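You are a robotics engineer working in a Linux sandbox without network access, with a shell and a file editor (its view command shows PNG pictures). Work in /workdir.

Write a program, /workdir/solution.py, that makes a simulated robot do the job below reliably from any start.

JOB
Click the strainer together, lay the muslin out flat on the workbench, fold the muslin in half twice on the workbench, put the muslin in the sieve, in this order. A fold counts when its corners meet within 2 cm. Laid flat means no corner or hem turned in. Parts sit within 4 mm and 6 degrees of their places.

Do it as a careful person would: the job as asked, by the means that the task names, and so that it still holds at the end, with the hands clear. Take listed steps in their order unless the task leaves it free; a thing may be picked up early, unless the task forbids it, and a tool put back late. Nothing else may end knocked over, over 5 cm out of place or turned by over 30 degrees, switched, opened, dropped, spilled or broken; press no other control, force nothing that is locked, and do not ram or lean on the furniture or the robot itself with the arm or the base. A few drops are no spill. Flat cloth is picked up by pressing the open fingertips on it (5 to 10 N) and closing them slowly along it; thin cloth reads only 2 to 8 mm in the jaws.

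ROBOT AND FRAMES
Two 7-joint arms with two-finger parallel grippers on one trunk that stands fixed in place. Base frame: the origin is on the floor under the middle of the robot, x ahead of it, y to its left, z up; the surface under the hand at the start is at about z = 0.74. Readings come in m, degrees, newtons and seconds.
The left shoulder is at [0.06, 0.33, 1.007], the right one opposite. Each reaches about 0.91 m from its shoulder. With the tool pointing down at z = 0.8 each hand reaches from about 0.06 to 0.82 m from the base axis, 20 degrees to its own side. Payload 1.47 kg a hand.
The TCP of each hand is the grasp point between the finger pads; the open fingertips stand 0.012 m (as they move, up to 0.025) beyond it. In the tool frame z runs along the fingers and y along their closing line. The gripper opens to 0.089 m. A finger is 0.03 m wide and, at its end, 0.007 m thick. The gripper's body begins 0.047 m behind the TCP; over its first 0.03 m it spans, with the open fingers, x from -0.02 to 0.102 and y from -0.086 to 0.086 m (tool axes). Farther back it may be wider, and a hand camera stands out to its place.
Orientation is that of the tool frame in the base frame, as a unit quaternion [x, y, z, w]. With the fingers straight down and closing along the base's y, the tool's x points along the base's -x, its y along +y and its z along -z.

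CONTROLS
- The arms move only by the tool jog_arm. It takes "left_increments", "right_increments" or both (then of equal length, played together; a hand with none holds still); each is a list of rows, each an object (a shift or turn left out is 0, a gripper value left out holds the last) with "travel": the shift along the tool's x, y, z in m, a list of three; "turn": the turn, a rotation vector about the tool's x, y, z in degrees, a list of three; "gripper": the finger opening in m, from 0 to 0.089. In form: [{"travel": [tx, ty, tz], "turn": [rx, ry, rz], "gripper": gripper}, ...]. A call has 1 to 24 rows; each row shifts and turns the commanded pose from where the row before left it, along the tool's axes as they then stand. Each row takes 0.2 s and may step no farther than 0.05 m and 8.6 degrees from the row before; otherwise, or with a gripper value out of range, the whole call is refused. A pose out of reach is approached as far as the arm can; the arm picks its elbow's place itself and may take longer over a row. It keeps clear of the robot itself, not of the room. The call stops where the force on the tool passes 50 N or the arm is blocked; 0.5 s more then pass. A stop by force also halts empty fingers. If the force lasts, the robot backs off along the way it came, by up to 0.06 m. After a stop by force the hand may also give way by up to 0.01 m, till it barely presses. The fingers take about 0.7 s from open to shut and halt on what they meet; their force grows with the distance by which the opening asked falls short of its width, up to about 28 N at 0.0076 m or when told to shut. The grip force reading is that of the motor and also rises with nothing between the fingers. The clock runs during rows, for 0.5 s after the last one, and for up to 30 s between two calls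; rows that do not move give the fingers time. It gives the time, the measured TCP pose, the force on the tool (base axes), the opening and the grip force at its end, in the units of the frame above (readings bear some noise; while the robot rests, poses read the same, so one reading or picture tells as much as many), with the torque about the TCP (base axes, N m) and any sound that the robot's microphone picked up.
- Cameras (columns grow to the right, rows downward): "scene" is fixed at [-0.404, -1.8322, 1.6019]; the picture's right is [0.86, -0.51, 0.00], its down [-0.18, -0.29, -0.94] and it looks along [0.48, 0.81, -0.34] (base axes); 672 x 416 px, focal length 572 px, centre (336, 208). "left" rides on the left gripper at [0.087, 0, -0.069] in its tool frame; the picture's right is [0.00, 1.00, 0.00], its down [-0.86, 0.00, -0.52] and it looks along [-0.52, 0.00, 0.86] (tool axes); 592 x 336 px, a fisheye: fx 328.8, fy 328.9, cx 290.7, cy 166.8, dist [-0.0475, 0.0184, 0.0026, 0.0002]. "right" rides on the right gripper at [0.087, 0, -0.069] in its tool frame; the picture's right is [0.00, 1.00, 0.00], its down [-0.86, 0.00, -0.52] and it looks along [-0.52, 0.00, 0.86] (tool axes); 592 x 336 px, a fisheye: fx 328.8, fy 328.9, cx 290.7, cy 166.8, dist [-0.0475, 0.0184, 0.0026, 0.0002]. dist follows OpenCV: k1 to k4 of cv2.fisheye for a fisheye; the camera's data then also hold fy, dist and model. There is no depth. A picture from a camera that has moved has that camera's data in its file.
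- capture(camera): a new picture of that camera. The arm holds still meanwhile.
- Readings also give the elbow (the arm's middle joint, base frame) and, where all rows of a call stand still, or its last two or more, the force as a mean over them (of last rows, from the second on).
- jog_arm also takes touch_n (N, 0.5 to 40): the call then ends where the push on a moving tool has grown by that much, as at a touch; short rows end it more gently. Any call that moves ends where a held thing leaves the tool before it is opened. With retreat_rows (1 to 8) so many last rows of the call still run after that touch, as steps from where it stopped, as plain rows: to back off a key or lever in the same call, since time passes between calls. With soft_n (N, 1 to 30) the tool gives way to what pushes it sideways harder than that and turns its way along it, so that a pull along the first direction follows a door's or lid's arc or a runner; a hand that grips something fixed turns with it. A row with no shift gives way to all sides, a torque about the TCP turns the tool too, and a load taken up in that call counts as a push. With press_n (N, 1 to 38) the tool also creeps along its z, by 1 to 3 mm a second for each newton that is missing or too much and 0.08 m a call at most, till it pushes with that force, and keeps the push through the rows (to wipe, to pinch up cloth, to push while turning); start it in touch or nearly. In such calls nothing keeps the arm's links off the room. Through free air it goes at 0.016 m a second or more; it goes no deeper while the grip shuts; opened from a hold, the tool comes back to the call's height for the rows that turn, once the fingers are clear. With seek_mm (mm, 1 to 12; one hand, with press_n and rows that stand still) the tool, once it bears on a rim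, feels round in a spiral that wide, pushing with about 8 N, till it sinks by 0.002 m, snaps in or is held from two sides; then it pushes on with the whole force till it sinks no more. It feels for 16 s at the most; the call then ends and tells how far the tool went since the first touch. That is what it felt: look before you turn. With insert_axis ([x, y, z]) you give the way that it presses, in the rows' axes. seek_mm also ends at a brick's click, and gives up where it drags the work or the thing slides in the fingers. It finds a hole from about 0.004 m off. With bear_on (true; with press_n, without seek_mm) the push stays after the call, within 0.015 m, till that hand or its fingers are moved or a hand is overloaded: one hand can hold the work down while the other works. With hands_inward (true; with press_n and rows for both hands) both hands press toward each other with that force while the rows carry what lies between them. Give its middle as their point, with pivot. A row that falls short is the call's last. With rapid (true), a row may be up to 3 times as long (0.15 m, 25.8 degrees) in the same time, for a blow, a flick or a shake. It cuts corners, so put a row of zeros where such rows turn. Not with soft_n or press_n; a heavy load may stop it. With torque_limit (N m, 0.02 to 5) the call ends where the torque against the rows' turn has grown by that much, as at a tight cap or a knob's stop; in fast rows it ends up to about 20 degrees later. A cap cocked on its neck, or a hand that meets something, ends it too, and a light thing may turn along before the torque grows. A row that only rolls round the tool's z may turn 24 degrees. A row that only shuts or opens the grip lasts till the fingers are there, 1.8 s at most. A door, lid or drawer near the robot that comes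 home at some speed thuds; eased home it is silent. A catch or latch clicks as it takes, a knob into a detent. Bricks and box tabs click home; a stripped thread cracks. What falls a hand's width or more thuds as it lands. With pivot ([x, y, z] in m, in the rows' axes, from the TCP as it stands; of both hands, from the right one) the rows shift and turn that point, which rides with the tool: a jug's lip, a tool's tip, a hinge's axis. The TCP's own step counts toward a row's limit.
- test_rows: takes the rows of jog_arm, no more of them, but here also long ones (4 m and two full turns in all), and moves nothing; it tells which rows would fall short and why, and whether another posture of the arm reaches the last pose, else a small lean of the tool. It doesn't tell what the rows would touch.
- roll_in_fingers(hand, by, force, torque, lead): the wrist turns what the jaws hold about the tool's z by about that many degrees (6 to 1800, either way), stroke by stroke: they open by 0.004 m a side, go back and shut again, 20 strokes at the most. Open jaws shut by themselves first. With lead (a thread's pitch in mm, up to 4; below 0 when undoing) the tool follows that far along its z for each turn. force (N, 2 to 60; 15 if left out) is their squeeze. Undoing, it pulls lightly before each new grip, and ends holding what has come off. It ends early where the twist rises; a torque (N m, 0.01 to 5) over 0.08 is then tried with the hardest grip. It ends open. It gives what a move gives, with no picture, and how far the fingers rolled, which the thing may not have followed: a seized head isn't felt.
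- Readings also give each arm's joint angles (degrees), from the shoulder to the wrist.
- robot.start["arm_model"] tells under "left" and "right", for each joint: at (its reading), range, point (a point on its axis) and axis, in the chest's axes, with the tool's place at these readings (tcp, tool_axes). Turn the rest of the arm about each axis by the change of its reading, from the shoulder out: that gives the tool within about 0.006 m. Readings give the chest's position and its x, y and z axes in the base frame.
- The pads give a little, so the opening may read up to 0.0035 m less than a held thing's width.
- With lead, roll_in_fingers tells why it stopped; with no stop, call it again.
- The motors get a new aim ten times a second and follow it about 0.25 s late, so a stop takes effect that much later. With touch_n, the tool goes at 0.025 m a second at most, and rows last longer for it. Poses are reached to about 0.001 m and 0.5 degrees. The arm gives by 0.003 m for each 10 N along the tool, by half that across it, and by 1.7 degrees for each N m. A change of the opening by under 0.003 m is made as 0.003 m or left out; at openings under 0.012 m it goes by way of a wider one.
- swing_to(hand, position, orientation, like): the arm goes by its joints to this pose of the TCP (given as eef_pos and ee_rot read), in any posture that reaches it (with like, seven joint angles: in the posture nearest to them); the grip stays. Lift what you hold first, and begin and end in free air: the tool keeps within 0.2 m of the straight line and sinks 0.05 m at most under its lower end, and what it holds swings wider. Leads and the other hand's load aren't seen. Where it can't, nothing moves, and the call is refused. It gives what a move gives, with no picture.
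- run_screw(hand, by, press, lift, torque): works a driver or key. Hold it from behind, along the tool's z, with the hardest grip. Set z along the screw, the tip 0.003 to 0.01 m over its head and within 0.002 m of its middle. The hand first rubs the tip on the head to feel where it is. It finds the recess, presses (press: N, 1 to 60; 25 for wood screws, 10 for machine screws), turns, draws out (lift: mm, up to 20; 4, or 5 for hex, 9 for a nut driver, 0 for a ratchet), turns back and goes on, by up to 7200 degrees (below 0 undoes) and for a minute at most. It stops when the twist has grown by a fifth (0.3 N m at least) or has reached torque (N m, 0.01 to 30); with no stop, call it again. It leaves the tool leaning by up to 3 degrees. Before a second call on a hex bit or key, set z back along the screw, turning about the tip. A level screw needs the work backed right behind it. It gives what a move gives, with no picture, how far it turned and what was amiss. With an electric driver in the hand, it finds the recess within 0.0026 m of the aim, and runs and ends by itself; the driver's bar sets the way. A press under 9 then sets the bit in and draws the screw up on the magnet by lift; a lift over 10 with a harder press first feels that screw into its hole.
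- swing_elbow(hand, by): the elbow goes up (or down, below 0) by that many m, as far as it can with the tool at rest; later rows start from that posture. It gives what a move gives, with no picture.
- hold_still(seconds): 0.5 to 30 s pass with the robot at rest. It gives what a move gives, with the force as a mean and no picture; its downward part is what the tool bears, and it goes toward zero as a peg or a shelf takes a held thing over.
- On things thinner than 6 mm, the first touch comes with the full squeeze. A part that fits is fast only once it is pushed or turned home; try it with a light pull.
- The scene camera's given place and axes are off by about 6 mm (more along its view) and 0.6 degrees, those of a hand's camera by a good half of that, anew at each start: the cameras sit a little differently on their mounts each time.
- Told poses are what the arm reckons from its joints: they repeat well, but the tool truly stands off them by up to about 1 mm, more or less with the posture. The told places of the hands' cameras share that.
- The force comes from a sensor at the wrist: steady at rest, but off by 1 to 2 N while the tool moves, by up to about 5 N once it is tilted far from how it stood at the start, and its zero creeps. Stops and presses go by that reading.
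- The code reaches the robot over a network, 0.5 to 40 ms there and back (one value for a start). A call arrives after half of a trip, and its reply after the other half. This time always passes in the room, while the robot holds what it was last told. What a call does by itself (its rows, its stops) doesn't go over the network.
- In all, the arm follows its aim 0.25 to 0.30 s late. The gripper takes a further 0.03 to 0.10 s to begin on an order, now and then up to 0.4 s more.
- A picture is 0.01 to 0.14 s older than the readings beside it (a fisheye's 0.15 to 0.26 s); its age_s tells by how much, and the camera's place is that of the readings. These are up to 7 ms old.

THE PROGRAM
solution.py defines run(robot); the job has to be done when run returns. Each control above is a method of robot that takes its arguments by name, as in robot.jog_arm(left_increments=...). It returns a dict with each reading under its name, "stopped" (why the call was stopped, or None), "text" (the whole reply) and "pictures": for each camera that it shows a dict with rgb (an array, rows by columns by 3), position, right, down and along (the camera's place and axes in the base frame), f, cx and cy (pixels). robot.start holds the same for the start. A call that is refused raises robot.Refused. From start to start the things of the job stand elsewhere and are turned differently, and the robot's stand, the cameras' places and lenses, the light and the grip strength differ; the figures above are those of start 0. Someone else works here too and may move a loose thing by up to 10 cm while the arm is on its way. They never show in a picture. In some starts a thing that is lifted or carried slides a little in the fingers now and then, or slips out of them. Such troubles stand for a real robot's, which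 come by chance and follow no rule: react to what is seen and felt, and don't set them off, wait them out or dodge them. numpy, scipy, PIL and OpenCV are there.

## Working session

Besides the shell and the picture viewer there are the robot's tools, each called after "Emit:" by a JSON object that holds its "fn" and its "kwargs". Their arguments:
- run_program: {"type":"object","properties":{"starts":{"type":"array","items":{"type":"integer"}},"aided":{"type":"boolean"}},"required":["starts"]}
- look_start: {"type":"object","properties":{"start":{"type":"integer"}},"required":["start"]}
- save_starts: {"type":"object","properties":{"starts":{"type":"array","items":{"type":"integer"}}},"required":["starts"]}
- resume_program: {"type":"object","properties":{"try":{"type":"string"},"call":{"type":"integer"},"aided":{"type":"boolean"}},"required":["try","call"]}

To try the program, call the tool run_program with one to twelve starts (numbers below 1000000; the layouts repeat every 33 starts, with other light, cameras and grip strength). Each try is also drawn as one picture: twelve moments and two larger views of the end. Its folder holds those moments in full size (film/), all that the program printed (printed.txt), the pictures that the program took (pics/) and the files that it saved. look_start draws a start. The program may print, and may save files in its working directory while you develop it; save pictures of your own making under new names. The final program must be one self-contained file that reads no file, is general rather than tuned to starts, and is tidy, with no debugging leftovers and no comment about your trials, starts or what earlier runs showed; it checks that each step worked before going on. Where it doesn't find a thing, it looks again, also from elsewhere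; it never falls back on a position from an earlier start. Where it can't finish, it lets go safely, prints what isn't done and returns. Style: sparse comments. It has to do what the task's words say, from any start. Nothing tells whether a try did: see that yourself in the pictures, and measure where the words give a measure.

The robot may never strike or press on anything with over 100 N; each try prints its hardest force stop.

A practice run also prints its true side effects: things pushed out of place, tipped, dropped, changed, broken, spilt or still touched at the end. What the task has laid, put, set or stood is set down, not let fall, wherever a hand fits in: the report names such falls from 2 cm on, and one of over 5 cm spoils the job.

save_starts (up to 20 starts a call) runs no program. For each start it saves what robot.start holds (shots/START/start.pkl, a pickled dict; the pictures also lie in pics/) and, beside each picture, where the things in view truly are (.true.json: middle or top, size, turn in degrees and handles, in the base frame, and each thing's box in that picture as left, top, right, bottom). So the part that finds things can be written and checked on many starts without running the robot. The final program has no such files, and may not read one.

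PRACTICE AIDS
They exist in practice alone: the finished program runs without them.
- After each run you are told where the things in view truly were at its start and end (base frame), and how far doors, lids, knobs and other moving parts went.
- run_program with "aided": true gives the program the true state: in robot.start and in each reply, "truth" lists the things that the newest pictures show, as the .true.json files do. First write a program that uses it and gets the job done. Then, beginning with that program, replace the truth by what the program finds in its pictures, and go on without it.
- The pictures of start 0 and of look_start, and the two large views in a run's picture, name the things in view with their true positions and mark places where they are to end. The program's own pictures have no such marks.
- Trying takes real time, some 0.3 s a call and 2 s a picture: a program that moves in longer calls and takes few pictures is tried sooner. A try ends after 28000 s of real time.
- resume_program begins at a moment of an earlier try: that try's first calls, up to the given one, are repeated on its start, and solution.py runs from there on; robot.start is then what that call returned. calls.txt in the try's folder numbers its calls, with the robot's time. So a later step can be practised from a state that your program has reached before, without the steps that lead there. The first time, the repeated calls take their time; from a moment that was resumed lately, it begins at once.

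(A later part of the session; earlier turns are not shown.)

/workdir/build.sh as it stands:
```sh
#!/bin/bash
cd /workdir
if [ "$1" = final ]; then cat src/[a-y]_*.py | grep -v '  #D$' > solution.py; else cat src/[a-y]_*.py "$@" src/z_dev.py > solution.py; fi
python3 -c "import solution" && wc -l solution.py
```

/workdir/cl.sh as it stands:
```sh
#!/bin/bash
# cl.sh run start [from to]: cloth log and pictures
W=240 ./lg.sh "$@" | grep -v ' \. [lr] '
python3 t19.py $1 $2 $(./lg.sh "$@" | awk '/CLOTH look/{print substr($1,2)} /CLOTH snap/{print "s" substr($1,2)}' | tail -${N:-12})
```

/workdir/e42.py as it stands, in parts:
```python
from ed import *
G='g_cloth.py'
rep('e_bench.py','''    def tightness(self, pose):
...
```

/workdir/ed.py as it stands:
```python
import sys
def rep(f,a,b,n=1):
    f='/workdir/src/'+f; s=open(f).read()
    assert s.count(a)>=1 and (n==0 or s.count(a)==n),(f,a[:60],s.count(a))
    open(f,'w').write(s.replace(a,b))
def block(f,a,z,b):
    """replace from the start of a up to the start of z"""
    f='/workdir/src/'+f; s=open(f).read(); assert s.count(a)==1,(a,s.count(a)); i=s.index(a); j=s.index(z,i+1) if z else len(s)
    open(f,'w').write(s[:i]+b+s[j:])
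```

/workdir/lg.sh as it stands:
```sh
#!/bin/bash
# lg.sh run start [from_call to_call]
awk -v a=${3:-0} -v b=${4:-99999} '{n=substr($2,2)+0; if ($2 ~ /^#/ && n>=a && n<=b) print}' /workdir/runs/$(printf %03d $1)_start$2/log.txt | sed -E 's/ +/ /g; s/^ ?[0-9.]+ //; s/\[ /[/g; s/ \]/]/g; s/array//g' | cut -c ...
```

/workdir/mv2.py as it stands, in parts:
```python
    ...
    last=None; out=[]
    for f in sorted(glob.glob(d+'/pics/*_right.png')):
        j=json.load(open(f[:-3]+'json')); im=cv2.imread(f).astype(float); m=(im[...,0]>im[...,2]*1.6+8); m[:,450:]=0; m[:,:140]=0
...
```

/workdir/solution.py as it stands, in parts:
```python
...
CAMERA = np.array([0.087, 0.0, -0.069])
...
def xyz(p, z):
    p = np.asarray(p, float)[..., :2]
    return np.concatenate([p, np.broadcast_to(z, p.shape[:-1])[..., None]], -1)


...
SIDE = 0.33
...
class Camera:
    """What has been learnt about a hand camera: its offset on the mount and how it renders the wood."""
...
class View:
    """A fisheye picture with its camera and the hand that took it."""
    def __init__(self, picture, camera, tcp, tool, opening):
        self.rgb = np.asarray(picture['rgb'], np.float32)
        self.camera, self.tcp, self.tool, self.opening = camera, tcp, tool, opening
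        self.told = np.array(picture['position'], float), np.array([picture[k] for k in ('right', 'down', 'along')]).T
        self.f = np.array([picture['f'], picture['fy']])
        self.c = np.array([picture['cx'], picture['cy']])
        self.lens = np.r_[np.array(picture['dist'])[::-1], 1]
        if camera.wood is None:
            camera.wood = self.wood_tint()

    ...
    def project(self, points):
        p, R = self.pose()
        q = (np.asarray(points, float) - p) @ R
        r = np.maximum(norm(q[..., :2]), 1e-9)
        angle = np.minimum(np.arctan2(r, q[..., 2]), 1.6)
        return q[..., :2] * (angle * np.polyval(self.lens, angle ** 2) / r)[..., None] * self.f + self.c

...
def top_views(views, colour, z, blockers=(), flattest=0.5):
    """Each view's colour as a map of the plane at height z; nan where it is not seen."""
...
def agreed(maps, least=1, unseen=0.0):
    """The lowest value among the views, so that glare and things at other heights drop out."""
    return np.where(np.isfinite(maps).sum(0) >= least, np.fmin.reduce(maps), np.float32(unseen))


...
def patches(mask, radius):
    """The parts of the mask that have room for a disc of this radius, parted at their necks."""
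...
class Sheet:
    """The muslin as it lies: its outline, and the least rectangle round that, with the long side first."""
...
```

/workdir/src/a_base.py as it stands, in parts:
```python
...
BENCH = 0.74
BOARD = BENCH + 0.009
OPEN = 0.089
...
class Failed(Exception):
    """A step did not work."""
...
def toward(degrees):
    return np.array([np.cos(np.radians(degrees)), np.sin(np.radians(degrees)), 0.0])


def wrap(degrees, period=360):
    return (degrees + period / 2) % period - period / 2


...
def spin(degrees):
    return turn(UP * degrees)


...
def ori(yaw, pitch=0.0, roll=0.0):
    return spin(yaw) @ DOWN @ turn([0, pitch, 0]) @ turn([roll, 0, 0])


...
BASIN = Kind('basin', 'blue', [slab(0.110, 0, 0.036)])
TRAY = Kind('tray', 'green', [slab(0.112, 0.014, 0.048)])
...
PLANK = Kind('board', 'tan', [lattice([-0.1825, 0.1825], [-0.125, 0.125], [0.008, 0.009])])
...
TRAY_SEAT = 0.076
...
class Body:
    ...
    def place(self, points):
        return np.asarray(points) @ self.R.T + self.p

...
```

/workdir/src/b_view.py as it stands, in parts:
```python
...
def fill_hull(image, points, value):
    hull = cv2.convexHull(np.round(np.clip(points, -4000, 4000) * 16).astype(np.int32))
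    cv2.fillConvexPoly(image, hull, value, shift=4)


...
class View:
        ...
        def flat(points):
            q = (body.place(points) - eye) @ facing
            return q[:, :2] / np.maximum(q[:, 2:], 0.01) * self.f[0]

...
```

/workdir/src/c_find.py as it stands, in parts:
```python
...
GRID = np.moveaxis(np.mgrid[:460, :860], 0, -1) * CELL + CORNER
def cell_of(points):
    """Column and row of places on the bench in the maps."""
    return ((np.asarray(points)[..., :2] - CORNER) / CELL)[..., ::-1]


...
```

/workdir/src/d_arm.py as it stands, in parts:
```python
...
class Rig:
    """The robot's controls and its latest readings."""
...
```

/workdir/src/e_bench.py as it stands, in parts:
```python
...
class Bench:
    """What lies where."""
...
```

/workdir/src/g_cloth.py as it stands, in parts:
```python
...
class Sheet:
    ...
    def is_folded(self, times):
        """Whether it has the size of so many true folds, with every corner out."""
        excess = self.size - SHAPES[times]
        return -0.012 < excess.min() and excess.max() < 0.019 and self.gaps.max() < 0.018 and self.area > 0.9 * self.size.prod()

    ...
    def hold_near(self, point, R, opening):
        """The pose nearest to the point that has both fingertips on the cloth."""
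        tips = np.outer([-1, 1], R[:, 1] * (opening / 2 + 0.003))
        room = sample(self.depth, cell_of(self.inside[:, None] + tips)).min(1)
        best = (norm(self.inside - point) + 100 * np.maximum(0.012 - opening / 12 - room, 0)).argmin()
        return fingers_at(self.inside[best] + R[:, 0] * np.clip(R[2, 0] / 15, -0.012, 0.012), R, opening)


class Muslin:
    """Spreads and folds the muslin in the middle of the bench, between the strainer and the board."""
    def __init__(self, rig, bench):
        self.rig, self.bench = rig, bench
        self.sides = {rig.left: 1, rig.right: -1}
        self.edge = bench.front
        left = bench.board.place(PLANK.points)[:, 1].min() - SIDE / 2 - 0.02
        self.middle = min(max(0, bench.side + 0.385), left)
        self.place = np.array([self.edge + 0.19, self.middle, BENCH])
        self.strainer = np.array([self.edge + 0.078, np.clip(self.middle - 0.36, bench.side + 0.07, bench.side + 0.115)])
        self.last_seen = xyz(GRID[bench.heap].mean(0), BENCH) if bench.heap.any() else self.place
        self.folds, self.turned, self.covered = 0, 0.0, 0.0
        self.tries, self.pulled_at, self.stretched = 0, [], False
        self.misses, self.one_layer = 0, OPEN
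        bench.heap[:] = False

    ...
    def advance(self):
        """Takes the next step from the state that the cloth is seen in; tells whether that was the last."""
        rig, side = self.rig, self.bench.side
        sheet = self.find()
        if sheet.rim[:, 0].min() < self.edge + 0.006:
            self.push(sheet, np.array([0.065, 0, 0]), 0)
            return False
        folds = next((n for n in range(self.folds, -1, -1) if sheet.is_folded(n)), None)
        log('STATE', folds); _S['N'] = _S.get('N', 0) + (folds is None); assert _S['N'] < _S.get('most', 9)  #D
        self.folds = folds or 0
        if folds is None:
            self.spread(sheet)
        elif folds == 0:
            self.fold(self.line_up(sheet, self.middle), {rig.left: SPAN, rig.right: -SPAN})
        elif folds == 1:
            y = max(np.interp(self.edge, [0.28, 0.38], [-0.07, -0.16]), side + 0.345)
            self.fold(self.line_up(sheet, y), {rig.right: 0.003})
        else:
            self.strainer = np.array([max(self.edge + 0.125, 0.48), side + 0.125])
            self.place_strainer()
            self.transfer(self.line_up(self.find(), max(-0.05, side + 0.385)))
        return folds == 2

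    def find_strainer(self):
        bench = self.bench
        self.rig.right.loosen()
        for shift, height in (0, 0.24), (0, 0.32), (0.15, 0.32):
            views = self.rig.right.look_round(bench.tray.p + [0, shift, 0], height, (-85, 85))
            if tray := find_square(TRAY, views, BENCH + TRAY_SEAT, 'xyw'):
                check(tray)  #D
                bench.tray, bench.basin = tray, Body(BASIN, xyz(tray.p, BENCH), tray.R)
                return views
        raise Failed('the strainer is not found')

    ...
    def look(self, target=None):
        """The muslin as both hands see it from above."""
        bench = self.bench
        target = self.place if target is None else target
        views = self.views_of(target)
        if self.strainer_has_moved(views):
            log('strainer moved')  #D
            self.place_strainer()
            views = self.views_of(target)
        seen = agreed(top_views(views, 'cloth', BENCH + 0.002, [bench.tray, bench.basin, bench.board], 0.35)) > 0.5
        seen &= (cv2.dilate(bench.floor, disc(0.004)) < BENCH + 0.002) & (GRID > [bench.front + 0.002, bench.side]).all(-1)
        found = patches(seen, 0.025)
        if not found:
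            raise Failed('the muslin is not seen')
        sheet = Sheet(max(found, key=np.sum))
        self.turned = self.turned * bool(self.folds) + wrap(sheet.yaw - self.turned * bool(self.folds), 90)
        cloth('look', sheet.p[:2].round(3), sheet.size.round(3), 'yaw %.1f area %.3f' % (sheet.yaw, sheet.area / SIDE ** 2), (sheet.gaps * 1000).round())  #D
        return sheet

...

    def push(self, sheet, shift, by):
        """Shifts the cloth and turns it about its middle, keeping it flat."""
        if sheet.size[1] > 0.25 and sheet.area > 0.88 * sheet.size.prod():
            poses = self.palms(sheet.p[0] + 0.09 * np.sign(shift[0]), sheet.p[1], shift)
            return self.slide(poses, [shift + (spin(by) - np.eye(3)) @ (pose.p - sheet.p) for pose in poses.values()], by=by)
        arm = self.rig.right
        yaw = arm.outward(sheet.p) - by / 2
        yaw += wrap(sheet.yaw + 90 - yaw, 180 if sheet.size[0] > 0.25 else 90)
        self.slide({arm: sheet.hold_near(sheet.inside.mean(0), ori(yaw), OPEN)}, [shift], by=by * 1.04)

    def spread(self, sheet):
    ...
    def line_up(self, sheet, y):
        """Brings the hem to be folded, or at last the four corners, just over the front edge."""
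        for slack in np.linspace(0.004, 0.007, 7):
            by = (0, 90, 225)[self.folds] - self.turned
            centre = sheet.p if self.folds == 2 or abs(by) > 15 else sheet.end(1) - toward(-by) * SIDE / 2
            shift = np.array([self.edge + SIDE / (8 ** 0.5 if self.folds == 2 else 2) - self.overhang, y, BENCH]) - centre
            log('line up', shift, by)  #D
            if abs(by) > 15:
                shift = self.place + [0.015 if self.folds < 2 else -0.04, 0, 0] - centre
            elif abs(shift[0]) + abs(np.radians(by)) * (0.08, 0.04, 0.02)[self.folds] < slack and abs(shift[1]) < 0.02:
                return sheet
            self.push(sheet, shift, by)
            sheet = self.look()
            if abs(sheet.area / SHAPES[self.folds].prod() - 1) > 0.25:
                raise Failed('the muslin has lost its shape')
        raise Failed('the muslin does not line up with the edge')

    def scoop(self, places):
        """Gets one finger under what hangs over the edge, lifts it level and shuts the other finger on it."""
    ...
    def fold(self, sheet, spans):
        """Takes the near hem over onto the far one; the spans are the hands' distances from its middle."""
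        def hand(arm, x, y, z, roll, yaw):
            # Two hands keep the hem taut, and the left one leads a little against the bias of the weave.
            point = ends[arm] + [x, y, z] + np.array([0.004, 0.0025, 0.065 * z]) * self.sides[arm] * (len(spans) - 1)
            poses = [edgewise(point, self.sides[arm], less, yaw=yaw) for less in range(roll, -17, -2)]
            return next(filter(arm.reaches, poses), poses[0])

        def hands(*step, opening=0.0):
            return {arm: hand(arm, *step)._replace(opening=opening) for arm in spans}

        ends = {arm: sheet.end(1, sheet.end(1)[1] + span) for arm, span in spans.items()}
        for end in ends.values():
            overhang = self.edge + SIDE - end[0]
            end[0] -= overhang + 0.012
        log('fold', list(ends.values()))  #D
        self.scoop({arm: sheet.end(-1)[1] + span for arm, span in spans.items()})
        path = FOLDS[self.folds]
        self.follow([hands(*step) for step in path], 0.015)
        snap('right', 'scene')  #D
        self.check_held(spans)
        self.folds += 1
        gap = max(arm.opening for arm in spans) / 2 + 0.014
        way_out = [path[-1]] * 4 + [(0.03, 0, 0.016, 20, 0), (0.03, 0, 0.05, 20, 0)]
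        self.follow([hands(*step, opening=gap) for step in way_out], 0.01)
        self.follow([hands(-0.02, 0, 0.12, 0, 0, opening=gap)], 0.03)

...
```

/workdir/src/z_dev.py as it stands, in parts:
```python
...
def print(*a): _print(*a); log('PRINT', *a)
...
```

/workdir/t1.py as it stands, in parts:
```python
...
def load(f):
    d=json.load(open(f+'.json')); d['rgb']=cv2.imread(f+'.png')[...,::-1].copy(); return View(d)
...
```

```bash
cd /workdir; python3 - <<'E'
from ed import *
f='g_cloth.py'
rep(f,"self.folds, self.turned, self.covered = 0, 0.0, 0.0","self.folds, self.folds_made, self.turned, self.covered = 0, 0, 0.0, 0.0")
rep(f,"""        folds = next((n for n in range(self.folds, -1, -1) if sheet.is_folded(n)), None)
""","""        folds = self.count_folds(sheet)
""")
rep(f,"""        self.folds = folds or 0
        if folds is None:""","""        if folds is None:""")
rep(f,"""    def find_strainer(self):""","""    def count_folds(self, sheet):
        \"\"\"How many of the folds made so far the cloth shows; None if it lies untidy.\"\"\"
        folds = next((n for n in range(self.folds_made, -1, -1) if sheet.is_folded(n)), None)
        self.folds = folds or 0
        if folds == 0:
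            self.folds_made, self.turned = 0, wrap(sheet.yaw, 90)
        elif folds == 1:
            self.folds_made, self.turned = 1, self.turned + wrap(sheet.yaw - 90 - self.turned, 180)
        return folds

    def find_strainer(self):""")
rep(f,"self.turned = self.turned * bool(self.folds) + wrap(sheet.yaw - self.turned * bool(self.folds), 90)","self.turned += wrap(sheet.yaw - self.turned, 90)")
rep(f,"        self.folds += 1\n","        self.folds = self.folds_made = self.folds + 1\n")
rep(f,"by = (0, 90, 225)[self.folds] - self.turned","by = wrap((0, 90, 225)[self.folds] - self.turned, 360 if self.folds else 90)")
rep(f,"""    def push(self, sheet, shift, by):
        \"\"\"Shifts the cloth and turns it about its middle, keeping it flat.\"\"\"""","""    def push(self, sheet, shift, by, lead=0.0):
        \"\"\"Shifts the cloth and turns it about its middle, keeping it flat.\"\"\"""")
rep(f,"sheet.hold_near(sheet.inside.mean(0), ori(yaw), OPEN)}, [shift], by=by * 1.04)\n","""sheet.hold_near(sheet.inside.mean(0) + lead, ori(yaw), OPEN)}, [shift], by=by * 1.04)

    def smooth(self, sheet):
        \"\"\"Draws a pleat out of the once-folded cloth by pulling it to and fro by its ends.\"\"\"
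        for _ in range(3):
            if sheet.area < 0.925 * sheet.size.prod():
                way = toward(sheet.yaw) * np.sign((self.place + [0.03, 0, 0] - sheet.p) @ toward(sheet.yaw))
                self.push(sheet, way * 0.06, 0, lead=way * 0.075)
                sheet = self.look()
        return sheet
""")
rep(f,"""                raise Failed('the muslin has lost its shape')
""","""                raise Failed('the muslin has lost its shape')
            if self.folds == 1 and abs(by) > 15:
                sheet = self.smooth(sheet)
""")
E
cat > x12.py <<'E'
def run(robot):
    rig = Rig(robot); b = Bench(rig)
    rig.right.camera.offset = np.array([0.00048, 0.00615, 0.00298, -0.17663, -0.27259, 0.21304]); rig.right.camera.wood = (-0.879, 0.0776)
    rig.left.camera.offset = np.array([-0.00034, 0.00245, -0.00106, 0.09534, -0.29351, 0.1496]); rig.left.camera.wood = (-0.943, 0.0825)
    b.front, b.side = 0.3308, -0.398
    b.board = Body(PLANK, [0.585, 0.44, BENCH], spin(9))
    b.tray = Body(TRAY, [0.411, -0.329, BENCH + TRAY_SEAT], np.eye(3)); b.basin = Body(BASIN, [0.411, -0.329, BENCH], np.eye(3))
    b.floor[(GRID[..., 0] < b.front) | (GRID[..., 1] < b.side)] = BENCH - 0.001
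    b.floor[(GRID[..., 0] > 0.775) & (GRID[..., 1] > -0.04)] = BENCH + 0.1
    fill_hull(b.floor, cell_of(b.board.place(PLANK.points)), BOARD)
    m = Muslin(rig, b); m.folds = m.folds_made = 1; m.turned = 70.0; m.one_layer = 0.001; m.last_seen = m.place
    sheet = m.smooth(m.look())
    m.fold(m.line_up(sheet, max(np.interp(m.edge, [0.28, 0.38], [-0.07, -0.16]), b.side + 0.345)), {rig.right: 0.003})
    print(m.count_folds(m.look()))
E
./build.sh x12.py
```

```text
2024 solution.py
```

Emit:
{"fn": "resume_program", "kwargs": {"try": "095_start2006", "call": 454, "aided": true}}

```text
start 2006: the program ran to its end; ended at 901 s after 59 calls; force stops 0; side effects: none; picture: runs/096_start2006/film.png
truly, at the start (base frame, m): catch basin middle [0.478, -0.178, 0.758], turned -86.0 degrees; mesh tray middle [0.661, 0.483, 0.773], turned 173.0 degrees; drain plug middle [0.363, 0.382, 0.757], turned -67.0 degrees; stand leg middle [0.365, 0.544, 0.781], turned 167.0 degrees; stand leg middle [0.409, 0.462, 0.79], turned 56.0 degrees; stand leg middle [0.502, 0.323, 0.79], turned -69.0 degrees; stand leg middle [0.495, 0.416, 0.79], turned 134.0 degrees; muslin middle [0.711, -0.237, 0.761], its own corners [[0.803, -0.175, 0.741], [0.767, -0.287, 0.741], [0.715, -0.388, 0.755], [0.588, -0.166, 0.754]], 33% lying open; workbench top [0.73, 0.35, 0.74], turned -90.0 degrees; sieve top [0.661, 0.483, 0.767], turned 173.0 degrees; strainer board middle [0.585, 0.44, 0.751], turned -81.0 degrees
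truly, at the end (base frame, m): catch basin middle [0.412, -0.328, 0.758], turned -90.0 degrees; mesh tray middle [0.411, -0.329, 0.84], turned 90.0 degrees; stand leg middle [0.494, -0.246, 0.787], turned 30.0 degrees; stand leg middle [0.33, -0.245, 0.787], turned -4.0 degrees; muslin middle [0.572, -0.048, 0.744], its own corners [[0.647, 0.032, 0.743], [0.647, 0.032, 0.741], [0.649, 0.033, 0.742], [0.646, 0.024, 0.743]], 26% lying open; workbench top [0.73, 0.35, 0.74], turned -90.0 degrees; sieve top [0.411, -0.329, 0.835], turned -90.0 degrees
2
```

```bash
cd /workdir; ./cl.sh 96 2006 | cut -c1-220
```

```text
#5 CLOTH look [0.551 0.021] [0.331 0.179] yaw -22.7 area 0.470 [14. 20. 21. 27.] [[450, 160, 741], [714, 53, 741], [716, 53, 742], [450, 150, 742]] top 0.774 open 0.48 sides [285 2 283 10]
#16 CLOTH look [0.598 -0.007] [0.341 0.167] yaw -15.9 area 0.498 [3. 3. 6. 17.] [[457, 119, 741], [769, 32, 741], [771, 32, 742], [460, 110, 742]] top 0.755 open 0.5 sides [324 2 321 10]
#16 line up [-0.1121 -0.0463 0.] 15.865707397460938
#27 CLOTH look [0.534 0.001] [0.336 0.166] yaw 0.0 area 0.498 [3. 7. 4. 11.] [[370, 84, 741], [694, 81, 741], [695, 82, 742], [375, 75, 742]] top 0.755 open 0.49 sides [324 2 320 10]
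#27 line up [-0.0462 -0.052 0.] 0.0
#38 CLOTH look [0.495 -0.049] [0.322 0.17] yaw 0.0 area 0.486 [2. 0. 6. 12.] [[326, 34, 741], [646, 34, 741], [648, 34, 742], [331, 25, 742]] top 0.755 open 0.5 sides [320 2 317 10]
#38 line up [-0.0008 -0.004 0.] 0.0
#38 fold [([0.6314, -0.045 , 0.74])]
#41 CLOTH before scoop [[326, 34, 741], [646, 34, 741], [648, 34, 742], [331, 25, 742]] top 0.755 open 0.5 sides [320 2 317 10]
#48 CLOTH snap [[318, 32, 742], [647, 33, 741], [648, 33, 742], [324, 24, 746]] top 0.757 open 0.49 sides [329 1 324 11]
#52 CLOTH snap [[647, 30, 750], [647, 32, 741], [649, 33, 742], [645, 22, 749]] top 0.769 open 0.26 sides [9 2 14 8]
#59 CLOTH look [0.57 -0.048] [0.168 0.165] yaw -88.4 area 0.248 [4. 9. 2. 3.] [[647, 32, 743], [647, 32, 741], [649, 33, 742], [646, 24, 743]] top 0.766 open 0.26 sides [2 2 10 8]
#59 PRINT 2
#59 END wall 153 cpu 2
```

View /workdir/tmp/a.png

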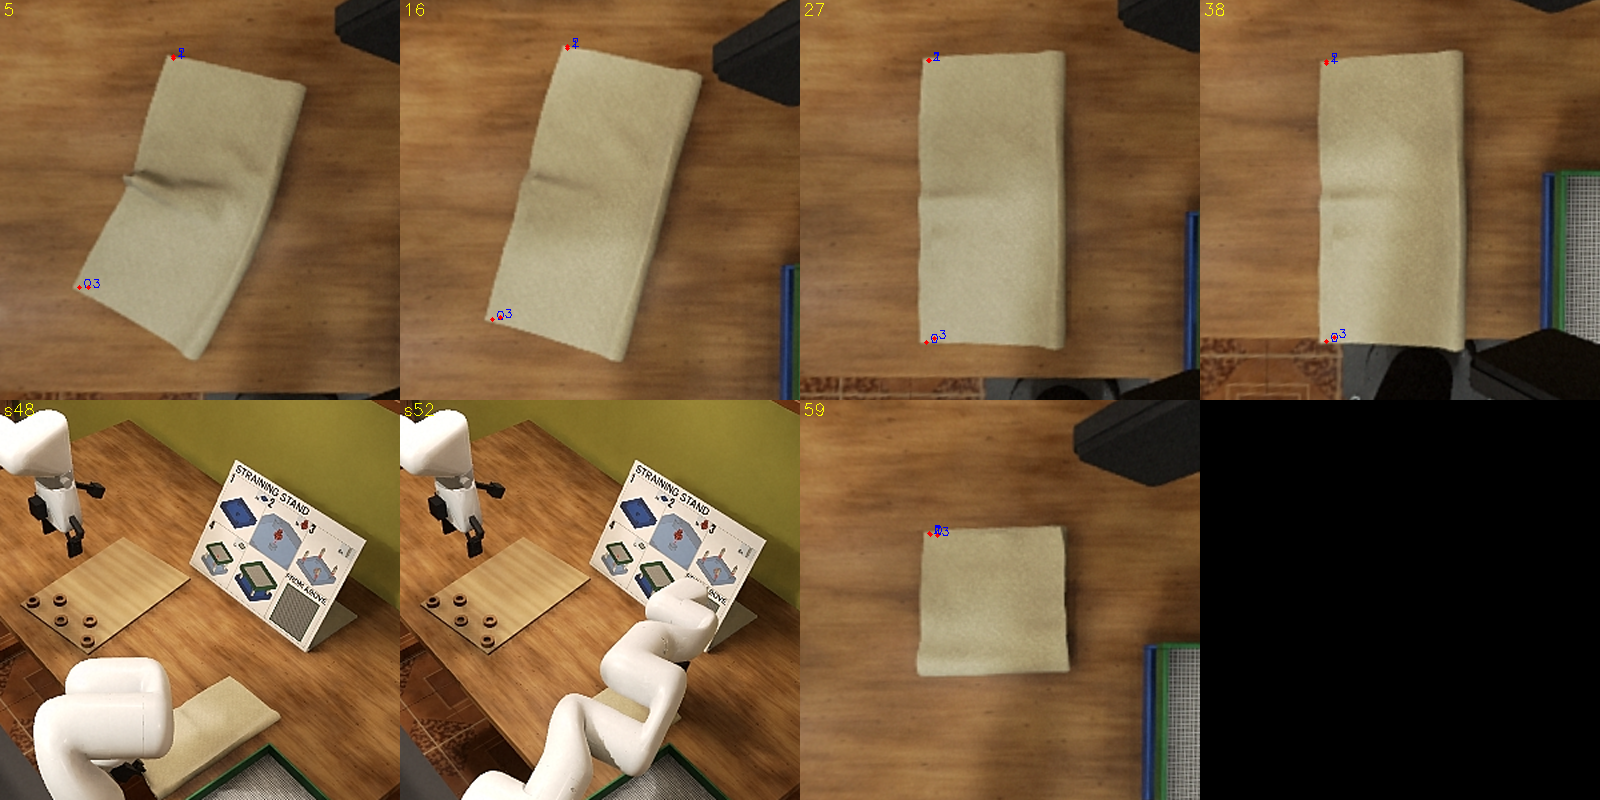

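```bash
cd /workdir; python3 - <<'E'
from ed import *
rep('g_cloth.py',"by = wrap((0, 90, 225)[self.folds] - self.turned, 360 if self.folds else 90)","by = wrap((0, 90, 225)[self.folds] - self.turned)")
E
./build.sh final; cp solution.py keep/final_097.py; cp -r src keep/src_097; diff keep/final_095.py solution.py; awk 'length>130{print NR": "length}' solution.py
```

```text
1920 solution.py
1539c1539
<         self.folds, self.turned, self.covered = 0, 0.0, 0.0
---
>         self.folds, self.folds_made, self.turned, self.covered = 0, 0, 0.0, 0.0
1562,1563c1562
<         folds = next((n for n in range(self.folds, -1, -1) if sheet.is_folded(n)), None)
<         self.folds = folds or 0
---
>         folds = self.count_folds(sheet)
1576a1576,1585
>     def count_folds(self, sheet):
>         """How many of the folds made so far the cloth shows; None if it lies untidy."""
>         folds = next((n for n in range(self.folds_made, -1, -1) if sheet.is_folded(n)), None)
>         self.folds = folds or 0
>         if folds == 0:
>             self.folds_made, self.turned = 0, wrap(sheet.yaw, 90)
>         elif folds == 1:
>             self.folds_made, self.turned = 1, self.turned + wrap(sheet.yaw - 90 - self.turned, 180)
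>         return folds
> 
1627c1636
<         self.turned = self.turned * bool(self.folds) + wrap(sheet.yaw - self.turned * bool(self.folds), 90)
---
>         self.turned += wrap(sheet.yaw - self.turned, 90)
1682c1691
<     def push(self, sheet, shift, by):
---
>     def push(self, sheet, shift, by, lead=0.0):
1690c1699,1708
<         self.slide({arm: sheet.hold_near(sheet.inside.mean(0), ori(yaw), OPEN)}, [shift], by=by * 1.04)
---
>         self.slide({arm: sheet.hold_near(sheet.inside.mean(0) + lead, ori(yaw), OPEN)}, [shift], by=by * 1.04)
> 
>     def smooth(self, sheet):
>         """Draws a pleat out of the once-folded cloth by pulling it to and fro by its ends."""
>         for _ in range(3):
>             if sheet.area < 0.925 * sheet.size.prod():
>                 way = toward(sheet.yaw) * np.sign((self.place + [0.03, 0, 0] - sheet.p) @ toward(sheet.yaw))
>                 self.push(sheet, way * 0.06, 0, lead=way * 0.075)
>                 sheet = self.look()
>         return sheet
1789c1807
<             by = (0, 90, 225)[self.folds] - self.turned
---
>             by = wrap((0, 90, 225)[self.folds] - self.turned)
1799a1818,1819
>             if self.folds == 1 and abs(by) > 15:
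>                 sheet = self.smooth(sheet)
1846c1866
<         self.folds += 1
---
>         self.folds = self.folds_made = self.folds + 1
```

Emit:
{"fn": "run_program", "kwargs": {"starts": [2012,2013,2014,2015,2016,2017,2018,2019,2020,2021,2022,2023]}}

```text
start 2012: the program ran to its end; ended at 807 s after 448 calls; force stops 0; side effects: none; picture: runs/097_start2012/film.png
truly, at the start (base frame, m): catch basin middle [0.366, -0.158, 0.758], turned -90.0 degrees; mesh tray middle [0.55, 0.393, 0.769], turned 75.0 degrees; drain plug middle [0.298, 0.494, 0.766], turned 126.0 degrees; stand leg middle [0.347, 0.444, 0.79], turned -93.0 degrees; stand leg middle [0.271, 0.593, 0.781], turned 58.0 degrees; stand leg middle [0.348, 0.324, 0.79], turned 3.0 degrees; stand leg middle [0.319, 0.398, 0.79], turned 39.0 degrees; muslin middle [0.611, -0.188, 0.759], its own corners [[0.703, -0.125, 0.741], [0.667, -0.237, 0.741], [0.618, -0.339, 0.752], [0.48, -0.121, 0.742]], 35% lying open; workbench top [0.63, 0.4, 0.74], turned -90.0 degrees; sieve top [0.549, 0.394, 0.764], turned 75.0 degrees
truly, at the end (base frame, m): catch basin middle [0.478, -0.223, 0.758], turned -89.0 degrees; mesh tray middle [0.48, -0.223, 0.84], turned 1.0 degrees; stand leg middle [0.396, -0.142, 0.787], turned -153.0 degrees; stand leg middle [0.56, -0.141, 0.787], turned -17.0 degrees; stand leg middle [0.397, -0.306, 0.787], turned -57.0 degrees; stand leg middle [0.561, -0.305, 0.787], turned -22.0 degrees; muslin middle [0.487, -0.222, 0.837], its own corners [[0.403, -0.155, 0.836], [0.41, -0.148, 0.835], [0.404, -0.149, 0.836], [0.412, -0.145, 0.838]], 26% lying open; workbench top [0.63, 0.4, 0.74], turned -90.0 degrees; sieve top [0.48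, -0.223, 0.835], turned -89.0 degrees; strainer board middle [0.453, 0.439, 0.751], turned -90.0 degrees

start 2013: the program ran to its end; ended at 818 s after 447 calls; force stops 0; side effects: none; picture: runs/097_start2013/film.png
truly, at the start (base frame, m): catch basin middle [0.508, -0.246, 0.758], turned -90.0 degrees; mesh tray middle [0.729, 0.434, 0.773], turned -93.0 degrees; drain plug middle [0.534, 0.292, 0.766], turned 13.0 degrees; stand leg middle [0.418, 0.408, 0.781], turned -50.0 degrees; stand leg middle [0.52, 0.481, 0.79], turned -145.0 degrees; stand leg middle [0.561, 0.403, 0.79], turned 36.0 degrees; stand leg middle [0.752, 0.26, 0.781], turned -88.0 degrees; muslin middle [0.76, -0.288, 0.759], its own corners [[0.853, -0.225, 0.741], [0.817, -0.337, 0.741], [0.766, -0.439, 0.754], [0.63, -0.222, 0.742]], 35% lying open; workbench top [0.78, 0.3, 0.74], turned -90.0 degrees; sieve top [0.729, 0.434, 0.767], turned -93.0 degrees
truly, at the end (base frame, m): catch basin middle [0.508, -0.323, 0.758], turned -90.0 degrees; mesh tray middle [0.509, -0.322, 0.84], turned 180.0 degrees; stand leg middle [0.426, -0.241, 0.787], turned -95.0 degrees; stand leg middle [0.59, -0.241, 0.787], turned 169.0 degrees; muslin middle [0.51, -0.323, 0.837], its own corners [[0.435, -0.248, 0.838], [0.439, -0.243, 0.835], [0.438, -0.241, 0.836], [0.437, -0.243, 0.837]], 27% lying open; workbench top [0.78, 0.3, 0.74], turned -90.0 degrees; sieve top [0.509, -0.322, 0.835], turned -90.0 degrees; strainer board middle [0.639, 0.389, 0.751], turned -87.0 degrees

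start 2014: the program ran to its end; ended at 963 s after 558 calls; force stops 0; side effects: none; picture: runs/097_start2014/film.png
truly, at the start (base frame, m): catch basin middle [0.469, -0.304, 0.758], turned -96.0 degrees; mesh tray middle [0.634, 0.439, 0.773], turned -116.0 degrees; drain plug middle [0.452, 0.494, 0.757], turned -83.0 degrees; stand leg middle [0.47, 0.183, 0.751], turned 1.0 degrees; stand leg middle [0.445, 0.366, 0.79], turned 139.0 degrees; stand leg middle [0.527, 0.235, 0.79], turned 96.0 degrees; stand leg middle [0.361, 0.265, 0.781], turned 112.0 degrees; muslin middle [0.71, -0.287, 0.76], its own corners [[0.803, -0.225, 0.741], [0.767, -0.337, 0.741], [0.716, -0.437, 0.758], [0.59, -0.216, 0.763]], 34% lying open; workbench top [0.73, 0.3, 0.74], turned -90.0 degrees; sieve top [0.634, 0.439, 0.767], turned -116.0 degrees; strainer board middle [0.555, 0.355, 0.751], turned -90.0 degrees
truly, at the end (base frame, m): catch basin middle [0.48, -0.325, 0.758], turned -90.0 degrees; mesh tray middle [0.481, -0.325, 0.84], turned -180.0 degrees; stand leg middle [0.562, -0.243, 0.787], turned -18.0 degrees; stand leg middle [0.398, -0.244, 0.787], turned 94.0 degrees; muslin middle [0.486, -0.331, 0.837], its own corners [[0.406, -0.26, 0.837], [0.417, -0.253, 0.835], [0.411, -0.248, 0.836], [0.412, -0.252, 0.838]], 27% lying open; workbench top [0.73, 0.3, 0.74], turned -90.0 degrees; sieve top [0.481, -0.325, 0.835], turned -90.0 degrees; strainer board middle [0.555, 0.355, 0.751], turned -90.0 degrees
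trying again: stopped in row 24 (left hand): the held thing left the tool; the commanded pose is now the measured one
trying again: the leg has moved

start 2015: the program ran to its end; ended at 854 s after 457 calls; force stops 0; side effects: none; picture: runs/097_start2015/film.png
truly, at the start (base frame, m): catch basin middle [0.521, -0.144, 0.758], turned -83.0 degrees; mesh tray middle [0.713, 0.388, 0.769], turned 89.0 degrees; drain plug middle [0.631, 0.539, 0.766], turned -17.0 degrees; stand leg middle [0.542, 0.548, 0.79], turned -2.0 degrees; stand leg middle [0.571, 0.461, 0.79], turned 177.0 degrees; stand leg middle [0.398, 0.591, 0.751], turned -90.0 degrees; stand leg middle [0.411, 0.385, 0.781], turned 101.0 degrees; muslin middle [0.761, -0.187, 0.76], its own corners [[0.853, -0.125, 0.741], [0.817, -0.237, 0.741], [0.764, -0.337, 0.76], [0.629, -0.119, 0.741]], 34% lying open; workbench top [0.78, 0.4, 0.74], turned -90.0 degrees; sieve top [0.713, 0.389, 0.764], turned 89.0 degrees; strainer board middle [0.629, 0.447, 0.751], turned -88.0 degrees
truly, at the end (base frame, m): catch basin middle [0.505, -0.225, 0.758], turned -90.0 degrees; mesh tray middle [0.506, -0.225, 0.84], turned 90.0 degrees; stand leg middle [0.423, -0.143, 0.787], turned -61.0 degrees; stand leg middle [0.587, -0.307, 0.787], turned 128.0 degrees; stand leg middle [0.587, -0.143, 0.787], turned 126.0 degrees; stand leg middle [0.423, -0.307, 0.787], turned 40.0 degrees; muslin middle [0.507, -0.234, 0.838], its own corners [[0.429, -0.159, 0.837], [0.43, -0.162, 0.835], [0.429, -0.156, 0.836], [0.431, -0.153, 0.837]], 27% lying open; workbench top [0.78, 0.4, 0.74], turned -90.0 degrees; sieve top [0.506, -0.225, 0.835], turned -90.0 degrees; strainer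 board middle [0.629, 0.447, 0.751], turned -88.0 degrees

start 2016: the program ran to its end; ended at 877 s after 478 calls; force stops 0; side effects: none; picture: runs/097_start2016/film.png
truly, at the start (base frame, m): catch basin middle [0.479, -0.273, 0.758], turned -87.0 degrees; mesh tray middle [0.651, 0.402, 0.773], turned 78.0 degrees; drain plug middle [0.355, 0.357, 0.757], turned -61.0 degrees; stand leg middle [0.456, 0.464, 0.79], turned 0.0 degrees; stand leg middle [0.359, 0.22, 0.781], turned 165.0 degrees; stand leg middle [0.51, 0.236, 0.79], turned 153.0 degrees; stand leg middle [0.356, 0.44, 0.751], turned -93.0 degrees; muslin middle [0.71, -0.287, 0.761], its own corners [[0.803, -0.225, 0.741], [0.767, -0.337, 0.741], [0.716, -0.436, 0.758], [0.587, -0.213, 0.766]], 34% lying open; workbench top [0.73, 0.3, 0.74], turned -90.0 degrees; sieve top [0.651, 0.402, 0.767], turned 78.0 degrees; strainer board middle [0.576, 0.352, 0.751], turned -94.0 degrees
truly, at the end (base frame, m): catch basin middle [0.479, -0.323, 0.758], turned -90.0 degrees; mesh tray middle [0.48, -0.322, 0.84], turned 0.0 degrees; stand leg middle [0.397, -0.241, 0.787], turned -45.0 degrees; stand leg middle [0.561, -0.404, 0.787], turned 150.0 degrees; stand leg middle [0.397, -0.405, 0.787], turned 108.0 degrees; stand leg middle [0.561, -0.24, 0.787], turned 68.0 degrees; muslin middle [0.487, -0.325, 0.837], its own corners [[0.407, -0.248, 0.838], [0.413, -0.251, 0.835], [0.414, -0.244, 0.836], [0.41, -0.244, 0.837]], 27% lying open; workbench top [0.73, 0.3, 0.74], turned -90.0 degrees; sieve top [0.48, -0.322, 0.835], turned -90.0 degrees; strainer board middle [0.576, 0.352, 0.751], turned -94.0 degrees

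start 2017: the program ran to its end; ended at 929 s after 523 calls; force stops 0; side effects: none; picture: runs/097_start2017/film.png
truly, at the start (base frame, m): catch basin middle [0.531, -0.37, 0.758], turned -89.0 degrees; mesh tray middle [0.63, 0.178, 0.769], turned 90.0 degrees; drain plug middle [0.639, 0.405, 0.766], turned -168.0 degrees; stand leg middle [0.408, 0.336, 0.781], turned 8.0 degrees; stand leg middle [0.683, 0.32, 0.79], turned -39.0 degrees; stand leg middle [0.464, 0.242, 0.79], turned -170.0 degrees; stand leg middle [0.464, 0.476, 0.751], turned -178.0 degrees; muslin middle [0.761, -0.337, 0.761], its own corners [[0.853, -0.275, 0.741], [0.817, -0.387, 0.741], [0.765, -0.486, 0.76], [0.639, -0.264, 0.755]], 34% lying open; sieve top [0.63, 0.178, 0.764], turned 90.0 degrees; strainer board middle [0.605, 0.305, 0.751], turned -90.0 degrees
truly, at the end (base frame, m): catch basin middle [0.5, -0.373, 0.758], turned -89.0 degrees; mesh tray middle [0.501, -0.372, 0.84], turned 91.0 degrees; stand leg middle [0.583, -0.454, 0.787], turned -38.0 degrees; stand leg middle [0.418, -0.291, 0.787], turned -83.0 degrees; stand leg middle [0.419, -0.455, 0.787], turned 146.0 degrees; stand leg middle [0.582, -0.29, 0.787], turned -11.0 degrees; muslin middle [0.503, -0.378, 0.837], its own corners [[0.427, -0.301, 0.839], [0.432, -0.3, 0.835], [0.43, -0.297, 0.836], [0.431, -0.297, 0.837]], 27% lying open; workbench top [0.78, 0.25, 0.74], turned -90.0 degrees; sieve top [0.501, -0.372, 0.835], turned -89.0 degrees; strainer board middle [0.605, 0.305, 0.751], turned -90.0 degrees
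trying again: stopped in row 17 (left hand): the held thing left the tool; the commanded pose is now the measured one

start 2018: the program ran to its end; ended at 834 s after 461 calls; force stops 0; side effects: none; picture: runs/097_start2018/film.png
truly, at the start (base frame, m): catch basin middle [0.466, -0.306, 0.758], turned -91.0 degrees; mesh tray middle [0.662, 0.263, 0.773], turned 0.0 degrees; drain plug middle [0.455, 0.305, 0.766], turned -113.0 degrees; stand leg middle [0.41, 0.242, 0.79], turned -180.0 degrees; stand leg middle [0.513, 0.135, 0.751], turned -163.0 degrees; stand leg middle [0.392, 0.119, 0.751], turned -4.0 degrees; stand leg middle [0.457, 0.444, 0.781], turned 143.0 degrees; muslin middle [0.711, -0.338, 0.759], its own corners [[0.803, -0.275, 0.741], [0.767, -0.387, 0.741], [0.718, -0.489, 0.753], [0.58, -0.271, 0.742]], 34% lying open; workbench top [0.73, 0.25, 0.74], turned -90.0 degrees; sieve top [0.662, 0.263, 0.767], turned 0.0 degrees; strainer board middle [0.579, 0.303, 0.751], turned -90.0 degrees
truly, at the end (base frame, m): catch basin middle [0.478, -0.376, 0.758], turned -90.0 degrees; mesh tray middle [0.479, -0.376, 0.84], turned 0.0 degrees; stand leg middle [0.559, -0.294, 0.787], turned -53.0 degrees; stand leg middle [0.395, -0.295, 0.787], turned -89.0 degrees; muslin middle [0.481, -0.382, 0.837], its own corners [[0.399, -0.309, 0.837], [0.406, -0.312, 0.835], [0.401, -0.306, 0.836], [0.403, -0.305, 0.837]], 26% lying open; workbench top [0.73, 0.25, 0.74], turned -90.0 degrees; sieve top [0.479, -0.376, 0.835], turned -90.0 degrees; strainer board middle [0.579, 0.303, 0.751], turned -90.0 degrees

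start 2019: the program ran to its end; ended at 801 s after 451 calls; force stops 0; side effects: none; picture: runs/097_start2019/film.png
truly, at the start (base frame, m): catch basin middle [0.468, -0.26, 0.758], turned -90.0 degrees; mesh tray middle [0.627, 0.537, 0.773], turned 139.0 degrees; drain plug middle [0.397, 0.38, 0.766], turned 41.0 degrees; stand leg middle [0.567, 0.266, 0.781], turned -58.0 degrees; stand leg middle [0.496, 0.25, 0.751], turned 0.0 degrees; stand leg middle [0.421, 0.587, 0.751], turned -176.0 degrees; stand leg middle [0.4, 0.485, 0.79], turned 153.0 degrees; muslin middle [0.71, -0.238, 0.759], its own corners [[0.803, -0.175, 0.741], [0.767, -0.287, 0.741], [0.715, -0.389, 0.754], [0.579, -0.176, 0.747]], 35% lying open; workbench top [0.73, 0.35, 0.74], turned -90.0 degrees; sieve top [0.627, 0.537, 0.767], turned 139.0 degrees; strainer board middle [0.578, 0.42, 0.751], turned -89.0 degrees
truly, at the end (base frame, m): catch basin middle [0.479, -0.276, 0.758], turned -89.0 degrees; mesh tray middle [0.48, -0.275, 0.84], turned 91.0 degrees; stand leg middle [0.398, -0.359, 0.787], turned -102.0 degrees; stand leg middle [0.396, -0.195, 0.787], turned 64.0 degrees; stand leg middle [0.56, -0.193, 0.787], turned 64.0 degrees; stand leg middle [0.562, -0.357, 0.787], turned 94.0 degrees; muslin middle [0.485, -0.28, 0.837], its own corners [[0.403, -0.207, 0.838], [0.409, -0.208, 0.835], [0.41, -0.201, 0.835], [0.405, -0.201, 0.837]], 27% lying open; workbench top [0.73, 0.35, 0.74], turned -90.0 degrees; sieve top [0.48, -0.275, 0.835], turned -89.0 degrees; strainer board middle [0.578, 0.42, 0.751], turned -89.0 degrees

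start 2020: the program ran to its end; ended at 810 s after 443 calls; force stops 0; side effects: none; picture: runs/097_start2020/film.png
truly, at the start (base frame, m): catch basin middle [0.373, -0.278, 0.758], turned -96.0 degrees; mesh tray middle [0.542, 0.324, 0.773], turned -176.0 degrees; drain plug middle [0.372, 0.362, 0.766], turned 169.0 degrees; stand leg middle [0.347, 0.491, 0.79], turned -60.0 degrees; stand leg middle [0.313, 0.399, 0.79], turned -170.0 degrees; stand leg middle [0.281, 0.35, 0.79], turned -53.0 degrees; stand leg middle [0.336, 0.25, 0.79], turned 113.0 degrees; muslin middle [0.611, -0.288, 0.76], its own corners [[0.703, -0.225, 0.741], [0.667, -0.337, 0.741], [0.616, -0.435, 0.761], [0.49, -0.223, 0.759]], 33% lying open; workbench top [0.63, 0.3, 0.74], turned -90.0 degrees; sieve top [0.542, 0.324, 0.767], turned -176.0 degrees; strainer board middle [0.451, 0.353, 0.751], turned -99.0 degrees; strainer leaflet middle [0.808, 0.068, 0.873], turned -90.0 degrees
truly, at the end (base frame, m): catch basin middle [0.48, -0.327, 0.758], turned -90.0 degrees; mesh tray middle [0.481, -0.326, 0.84], turned -180.0 degrees; stand leg middle [0.562, -0.245, 0.787], turned -120.0 degrees; stand leg middle [0.398, -0.245, 0.787], turned 132.0 degrees; muslin middle [0.486, -0.327, 0.837], its own corners [[0.408, -0.252, 0.837], [0.409, -0.251, 0.835], [0.412, -0.249, 0.836], [0.411, -0.248, 0.837]], 26% lying open; workbench top [0.63, 0.3, 0.74], turned -90.0 degrees; sieve top [0.481, -0.326, 0.835], turned -90.0 degrees; strainer board middle [0.451, 0.353, 0.751], turned -99.0 degrees
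truly, parts that move: light switch rocker turns from -7 (shut) to 7 (open) degrees: 7 at the start, 7 to 7 on the way, 7 at the end

start 2021: the program ran to its end; ended at 805 s after 448 calls; force stops 0; side effects: none; picture: runs/097_start2021/film.png
truly, at the start (base frame, m): catch basin middle [0.418, -0.318, 0.758], turned -91.0 degrees; mesh tray middle [0.597, 0.481, 0.769], turned 101.0 degrees; drain plug middle [0.315, 0.401, 0.757], turned 113.0 degrees; stand leg middle [0.413, 0.404, 0.79], turned 127.0 degrees; stand leg middle [0.426, 0.482, 0.79], turned -163.0 degrees; stand leg middle [0.373, 0.299, 0.79], turned -151.0 degrees; stand leg middle [0.434, 0.355, 0.79], turned -74.0 degrees; muslin middle [0.661, -0.287, 0.759], its own corners [[0.753, -0.225, 0.741], [0.717, -0.337, 0.741], [0.664, -0.439, 0.755], [0.531, -0.222, 0.743]], 34% lying open; workbench top [0.68, 0.3, 0.74], turned -90.0 degrees; sieve top [0.597, 0.481, 0.764], turned 101.0 degrees; strainer board middle [0.529, 0.379, 0.751], turned -87.0 degrees
truly, at the end (base frame, m): catch basin middle [0.477, -0.324, 0.758], turned -90.0 degrees; mesh tray middle [0.478, -0.324, 0.84], turned 0.0 degrees; stand leg middle [0.395, -0.243, 0.787], turned 83.0 degrees; stand leg middle [0.559, -0.242, 0.787], turned 151.0 degrees; muslin middle [0.481, -0.328, 0.837], its own corners [[0.4, -0.257, 0.837], [0.408, -0.254, 0.835], [0.404, -0.248, 0.836], [0.404, -0.25, 0.837]], 27% lying open; workbench top [0.68, 0.3, 0.74], turned -90.0 degrees; sieve top [0.478, -0.324, 0.835], turned -90.0 degrees; strainer board middle [0.529, 0.379, 0.751], turned -87.0 degrees

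start 2022: the program ran to its end; ended at 792 s after 443 calls; force stops 0; side effects: none; picture: runs/097_start2022/film.png
truly, at the start (base frame, m): catch basin middle [0.369, -0.297, 0.758], turned -91.0 degrees; mesh tray middle [0.507, 0.458, 0.769], turned -100.0 degrees; drain plug middle [0.298, 0.296, 0.766], turned -138.0 degrees; stand leg middle [0.399, 0.246, 0.79], turned 129.0 degrees; stand leg middle [0.388, 0.289, 0.79], turned 115.0 degrees; stand leg middle [0.324, 0.494, 0.781], turned -28.0 degrees; stand leg middle [0.471, 0.292, 0.79], turned -115.0 degrees; muslin middle [0.611, -0.288, 0.76], its own corners [[0.703, -0.225, 0.741], [0.667, -0.337, 0.741], [0.613, -0.439, 0.756], [0.481, -0.223, 0.746]], 34% lying open; workbench top [0.63, 0.3, 0.74], turned -90.0 degrees; sieve top [0.507, 0.458, 0.764], turned -100.0 degrees; strainer board middle [0.455, 0.355, 0.751], turned -90.0 degrees
truly, at the end (base frame, m): catch basin middle [0.478, -0.325, 0.758], turned -90.0 degrees; mesh tray middle [0.479, -0.324, 0.84], turned -180.0 degrees; stand leg middle [0.397, -0.407, 0.787], turned 85.0 degrees; stand leg middle [0.561, -0.406, 0.787], turned 85.0 degrees; stand leg middle [0.56, -0.242, 0.787], turned -87.0 degrees; stand leg middle [0.396, -0.243, 0.787], turned -159.0 degrees; muslin middle [0.488, -0.324, 0.837], its own corners [[0.409, -0.254, 0.837], [0.41, -0.251, 0.835], [0.411, -0.246, 0.836], [0.412, -0.248, 0.837]], 27% lying open; sieve top [0.479, -0.324, 0.835], turned -90.0 degrees; strainer board middle [0.455, 0.355, 0.751], turned -90.0 degrees

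start 2023: the program ran to its end; ended at 873 s after 501 calls; force stops 0; side effects: none; picture: runs/097_start2023/film.png
truly, at the start (base frame, m): catch basin middle [0.373, -0.298, 0.758], turned -94.0 degrees; mesh tray middle [0.533, 0.383, 0.773], turned 159.0 degrees; drain plug middle [0.341, 0.471, 0.766], turned 77.0 degrees; stand leg middle [0.267, 0.467, 0.79], turned -72.0 degrees; stand leg middle [0.327, 0.369, 0.79], turned 84.0 degrees; stand leg middle [0.355, 0.245, 0.79], turned 35.0 degrees; stand leg middle [0.353, 0.319, 0.79], turned 92.0 degrees; muslin middle [0.611, -0.288, 0.76], its own corners [[0.703, -0.225, 0.741], [0.667, -0.337, 0.741], [0.617, -0.439, 0.753], [0.49, -0.218, 0.757]], 34% lying open; workbench top [0.63, 0.3, 0.74], turned -90.0 degrees; sieve top [0.533, 0.383, 0.767], turned 159.0 degrees; strainer board middle [0.445, 0.347, 0.751], turned -92.0 degrees
truly, at the end (base frame, m): catch basin middle [0.478, -0.323, 0.758], turned -90.0 degrees; mesh tray middle [0.479, -0.323, 0.84], turned 90.0 degrees; stand leg middle [0.559, -0.24, 0.787], turned -131.0 degrees; stand leg middle [0.395, -0.241, 0.787], turned 40.0 degrees; muslin middle [0.486, -0.323, 0.837], its own corners [[0.408, -0.248, 0.838], [0.413, -0.247, 0.835], [0.414, -0.243, 0.836], [0.412, -0.243, 0.837]], 27% lying open; workbench top [0.63, 0.3, 0.74], turned -90.0 degrees; sieve top [0.479, -0.323, 0.835], turned -90.0 degrees; strainer board middle [0.445, 0.347, 0.751], turned -92.0 degrees
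trying again: stopped in row 5 (left hand): the held thing left the tool; the commanded pose is now the measured one
```

```bash
cd /workdir; cat > t45.py <<'E'
import json,glob,sys
from solution import *
from multiprocessing import Pool
C=np.array([[0,1,0],[-0.857,0,-0.515],[-0.515,0,0.857]]).T
def one(s):
    cams={'left':Camera(),'right':Camera()}
    def V(f):
        p=json.load(open(f[:-4]+'.json')); p['rgb']=cv2.imread(f)[...,::-1]
        R=np.array([p[k] for k in('right','down','along')]).T@C.T
        return View(p,cams[f[:-4].split('_')[-1]],p['position']-R@CAMERA,R,OPEN)
    D='runs/%s_start%d/pics/'%(sys.argv[1],s)
    L=[V(f) for f in sorted(glob.glob(D+'*_left.png'))[1:]]; Rr=V(sorted(glob.glob(D+'*_right.png'))[-1])
    def crop(v,c,half):
        g=np.linspace(half,-half,190); uv=v.project(np.array(c)+xyz(np.stack(np.meshgrid(g,g,indexing='ij'),-1),0)).astype(np.float32)
        return cv2.remap(v.rgb[...,::-1].astype(np.uint8),uv[...,0],uv[...,1],1)
    k=max(i for i,v in enumerate(L) if v.told[0][2]<1.18)
    bi=max(i for i,v in enumerate(L[:k]) if (v.blue>0.8).mean()>0.12 and v.tcp[2]>0.93 and (v.green>0.8).mean()<0.05)
    out=[crop(L[bi],xyz(L[bi].tcp,BENCH+0.02),0.16)]; st={}
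    for v in L[k+1:]:
        seen=agreed(top_views([v],'cloth',BENCH+0.002,[],0.35))>0.5
        c=v.told[0]; seen&=(np.abs(GRID-[c[0]+0.01,c[1]-0.143])<[0.225,0.185]).all(-1)
        sh=Sheet(max(patches(seen,0.025),key=np.sum)); a=sh.area/SIDE**2
        n=0 if a>0.95 else 1 if 0 in st and abs(a-.5)<.1 else 2 if 1 in st and a<.35 else None
        if n is not None and n not in st: st[n]=crop(v,sh.p,0.21)
    out+=[st.get(n,out[0]*0) for n in range(3)]+[crop(Rr,xyz(Rr.tcp,0.836),0.15)]
    im=np.hstack(out); cv2.putText(im,str(s),(3,15),0,0.5,(0,255,255),2); return im
ims=Pool(4).map(one,range(2012,2024))
cv2.imwrite('tmp/a.png',np.hstack([np.vstack(ims[:6]),np.vstack(ims[6:])]))
E
python3 t45.py 097; cmp solution.py keep/final_097.py && cmp solution.py runs/097_start2023/solution.py && echo same; grep -n -E 'open\(|imread|imwrite|pickle|truth' solution.py; grep -n 'print(' solution.py
```

```text
same
1439:            print(f'trying again: {trouble}')
1915:        print(f'not done: {"; ".join(left_to_do)} ({trouble})')
```

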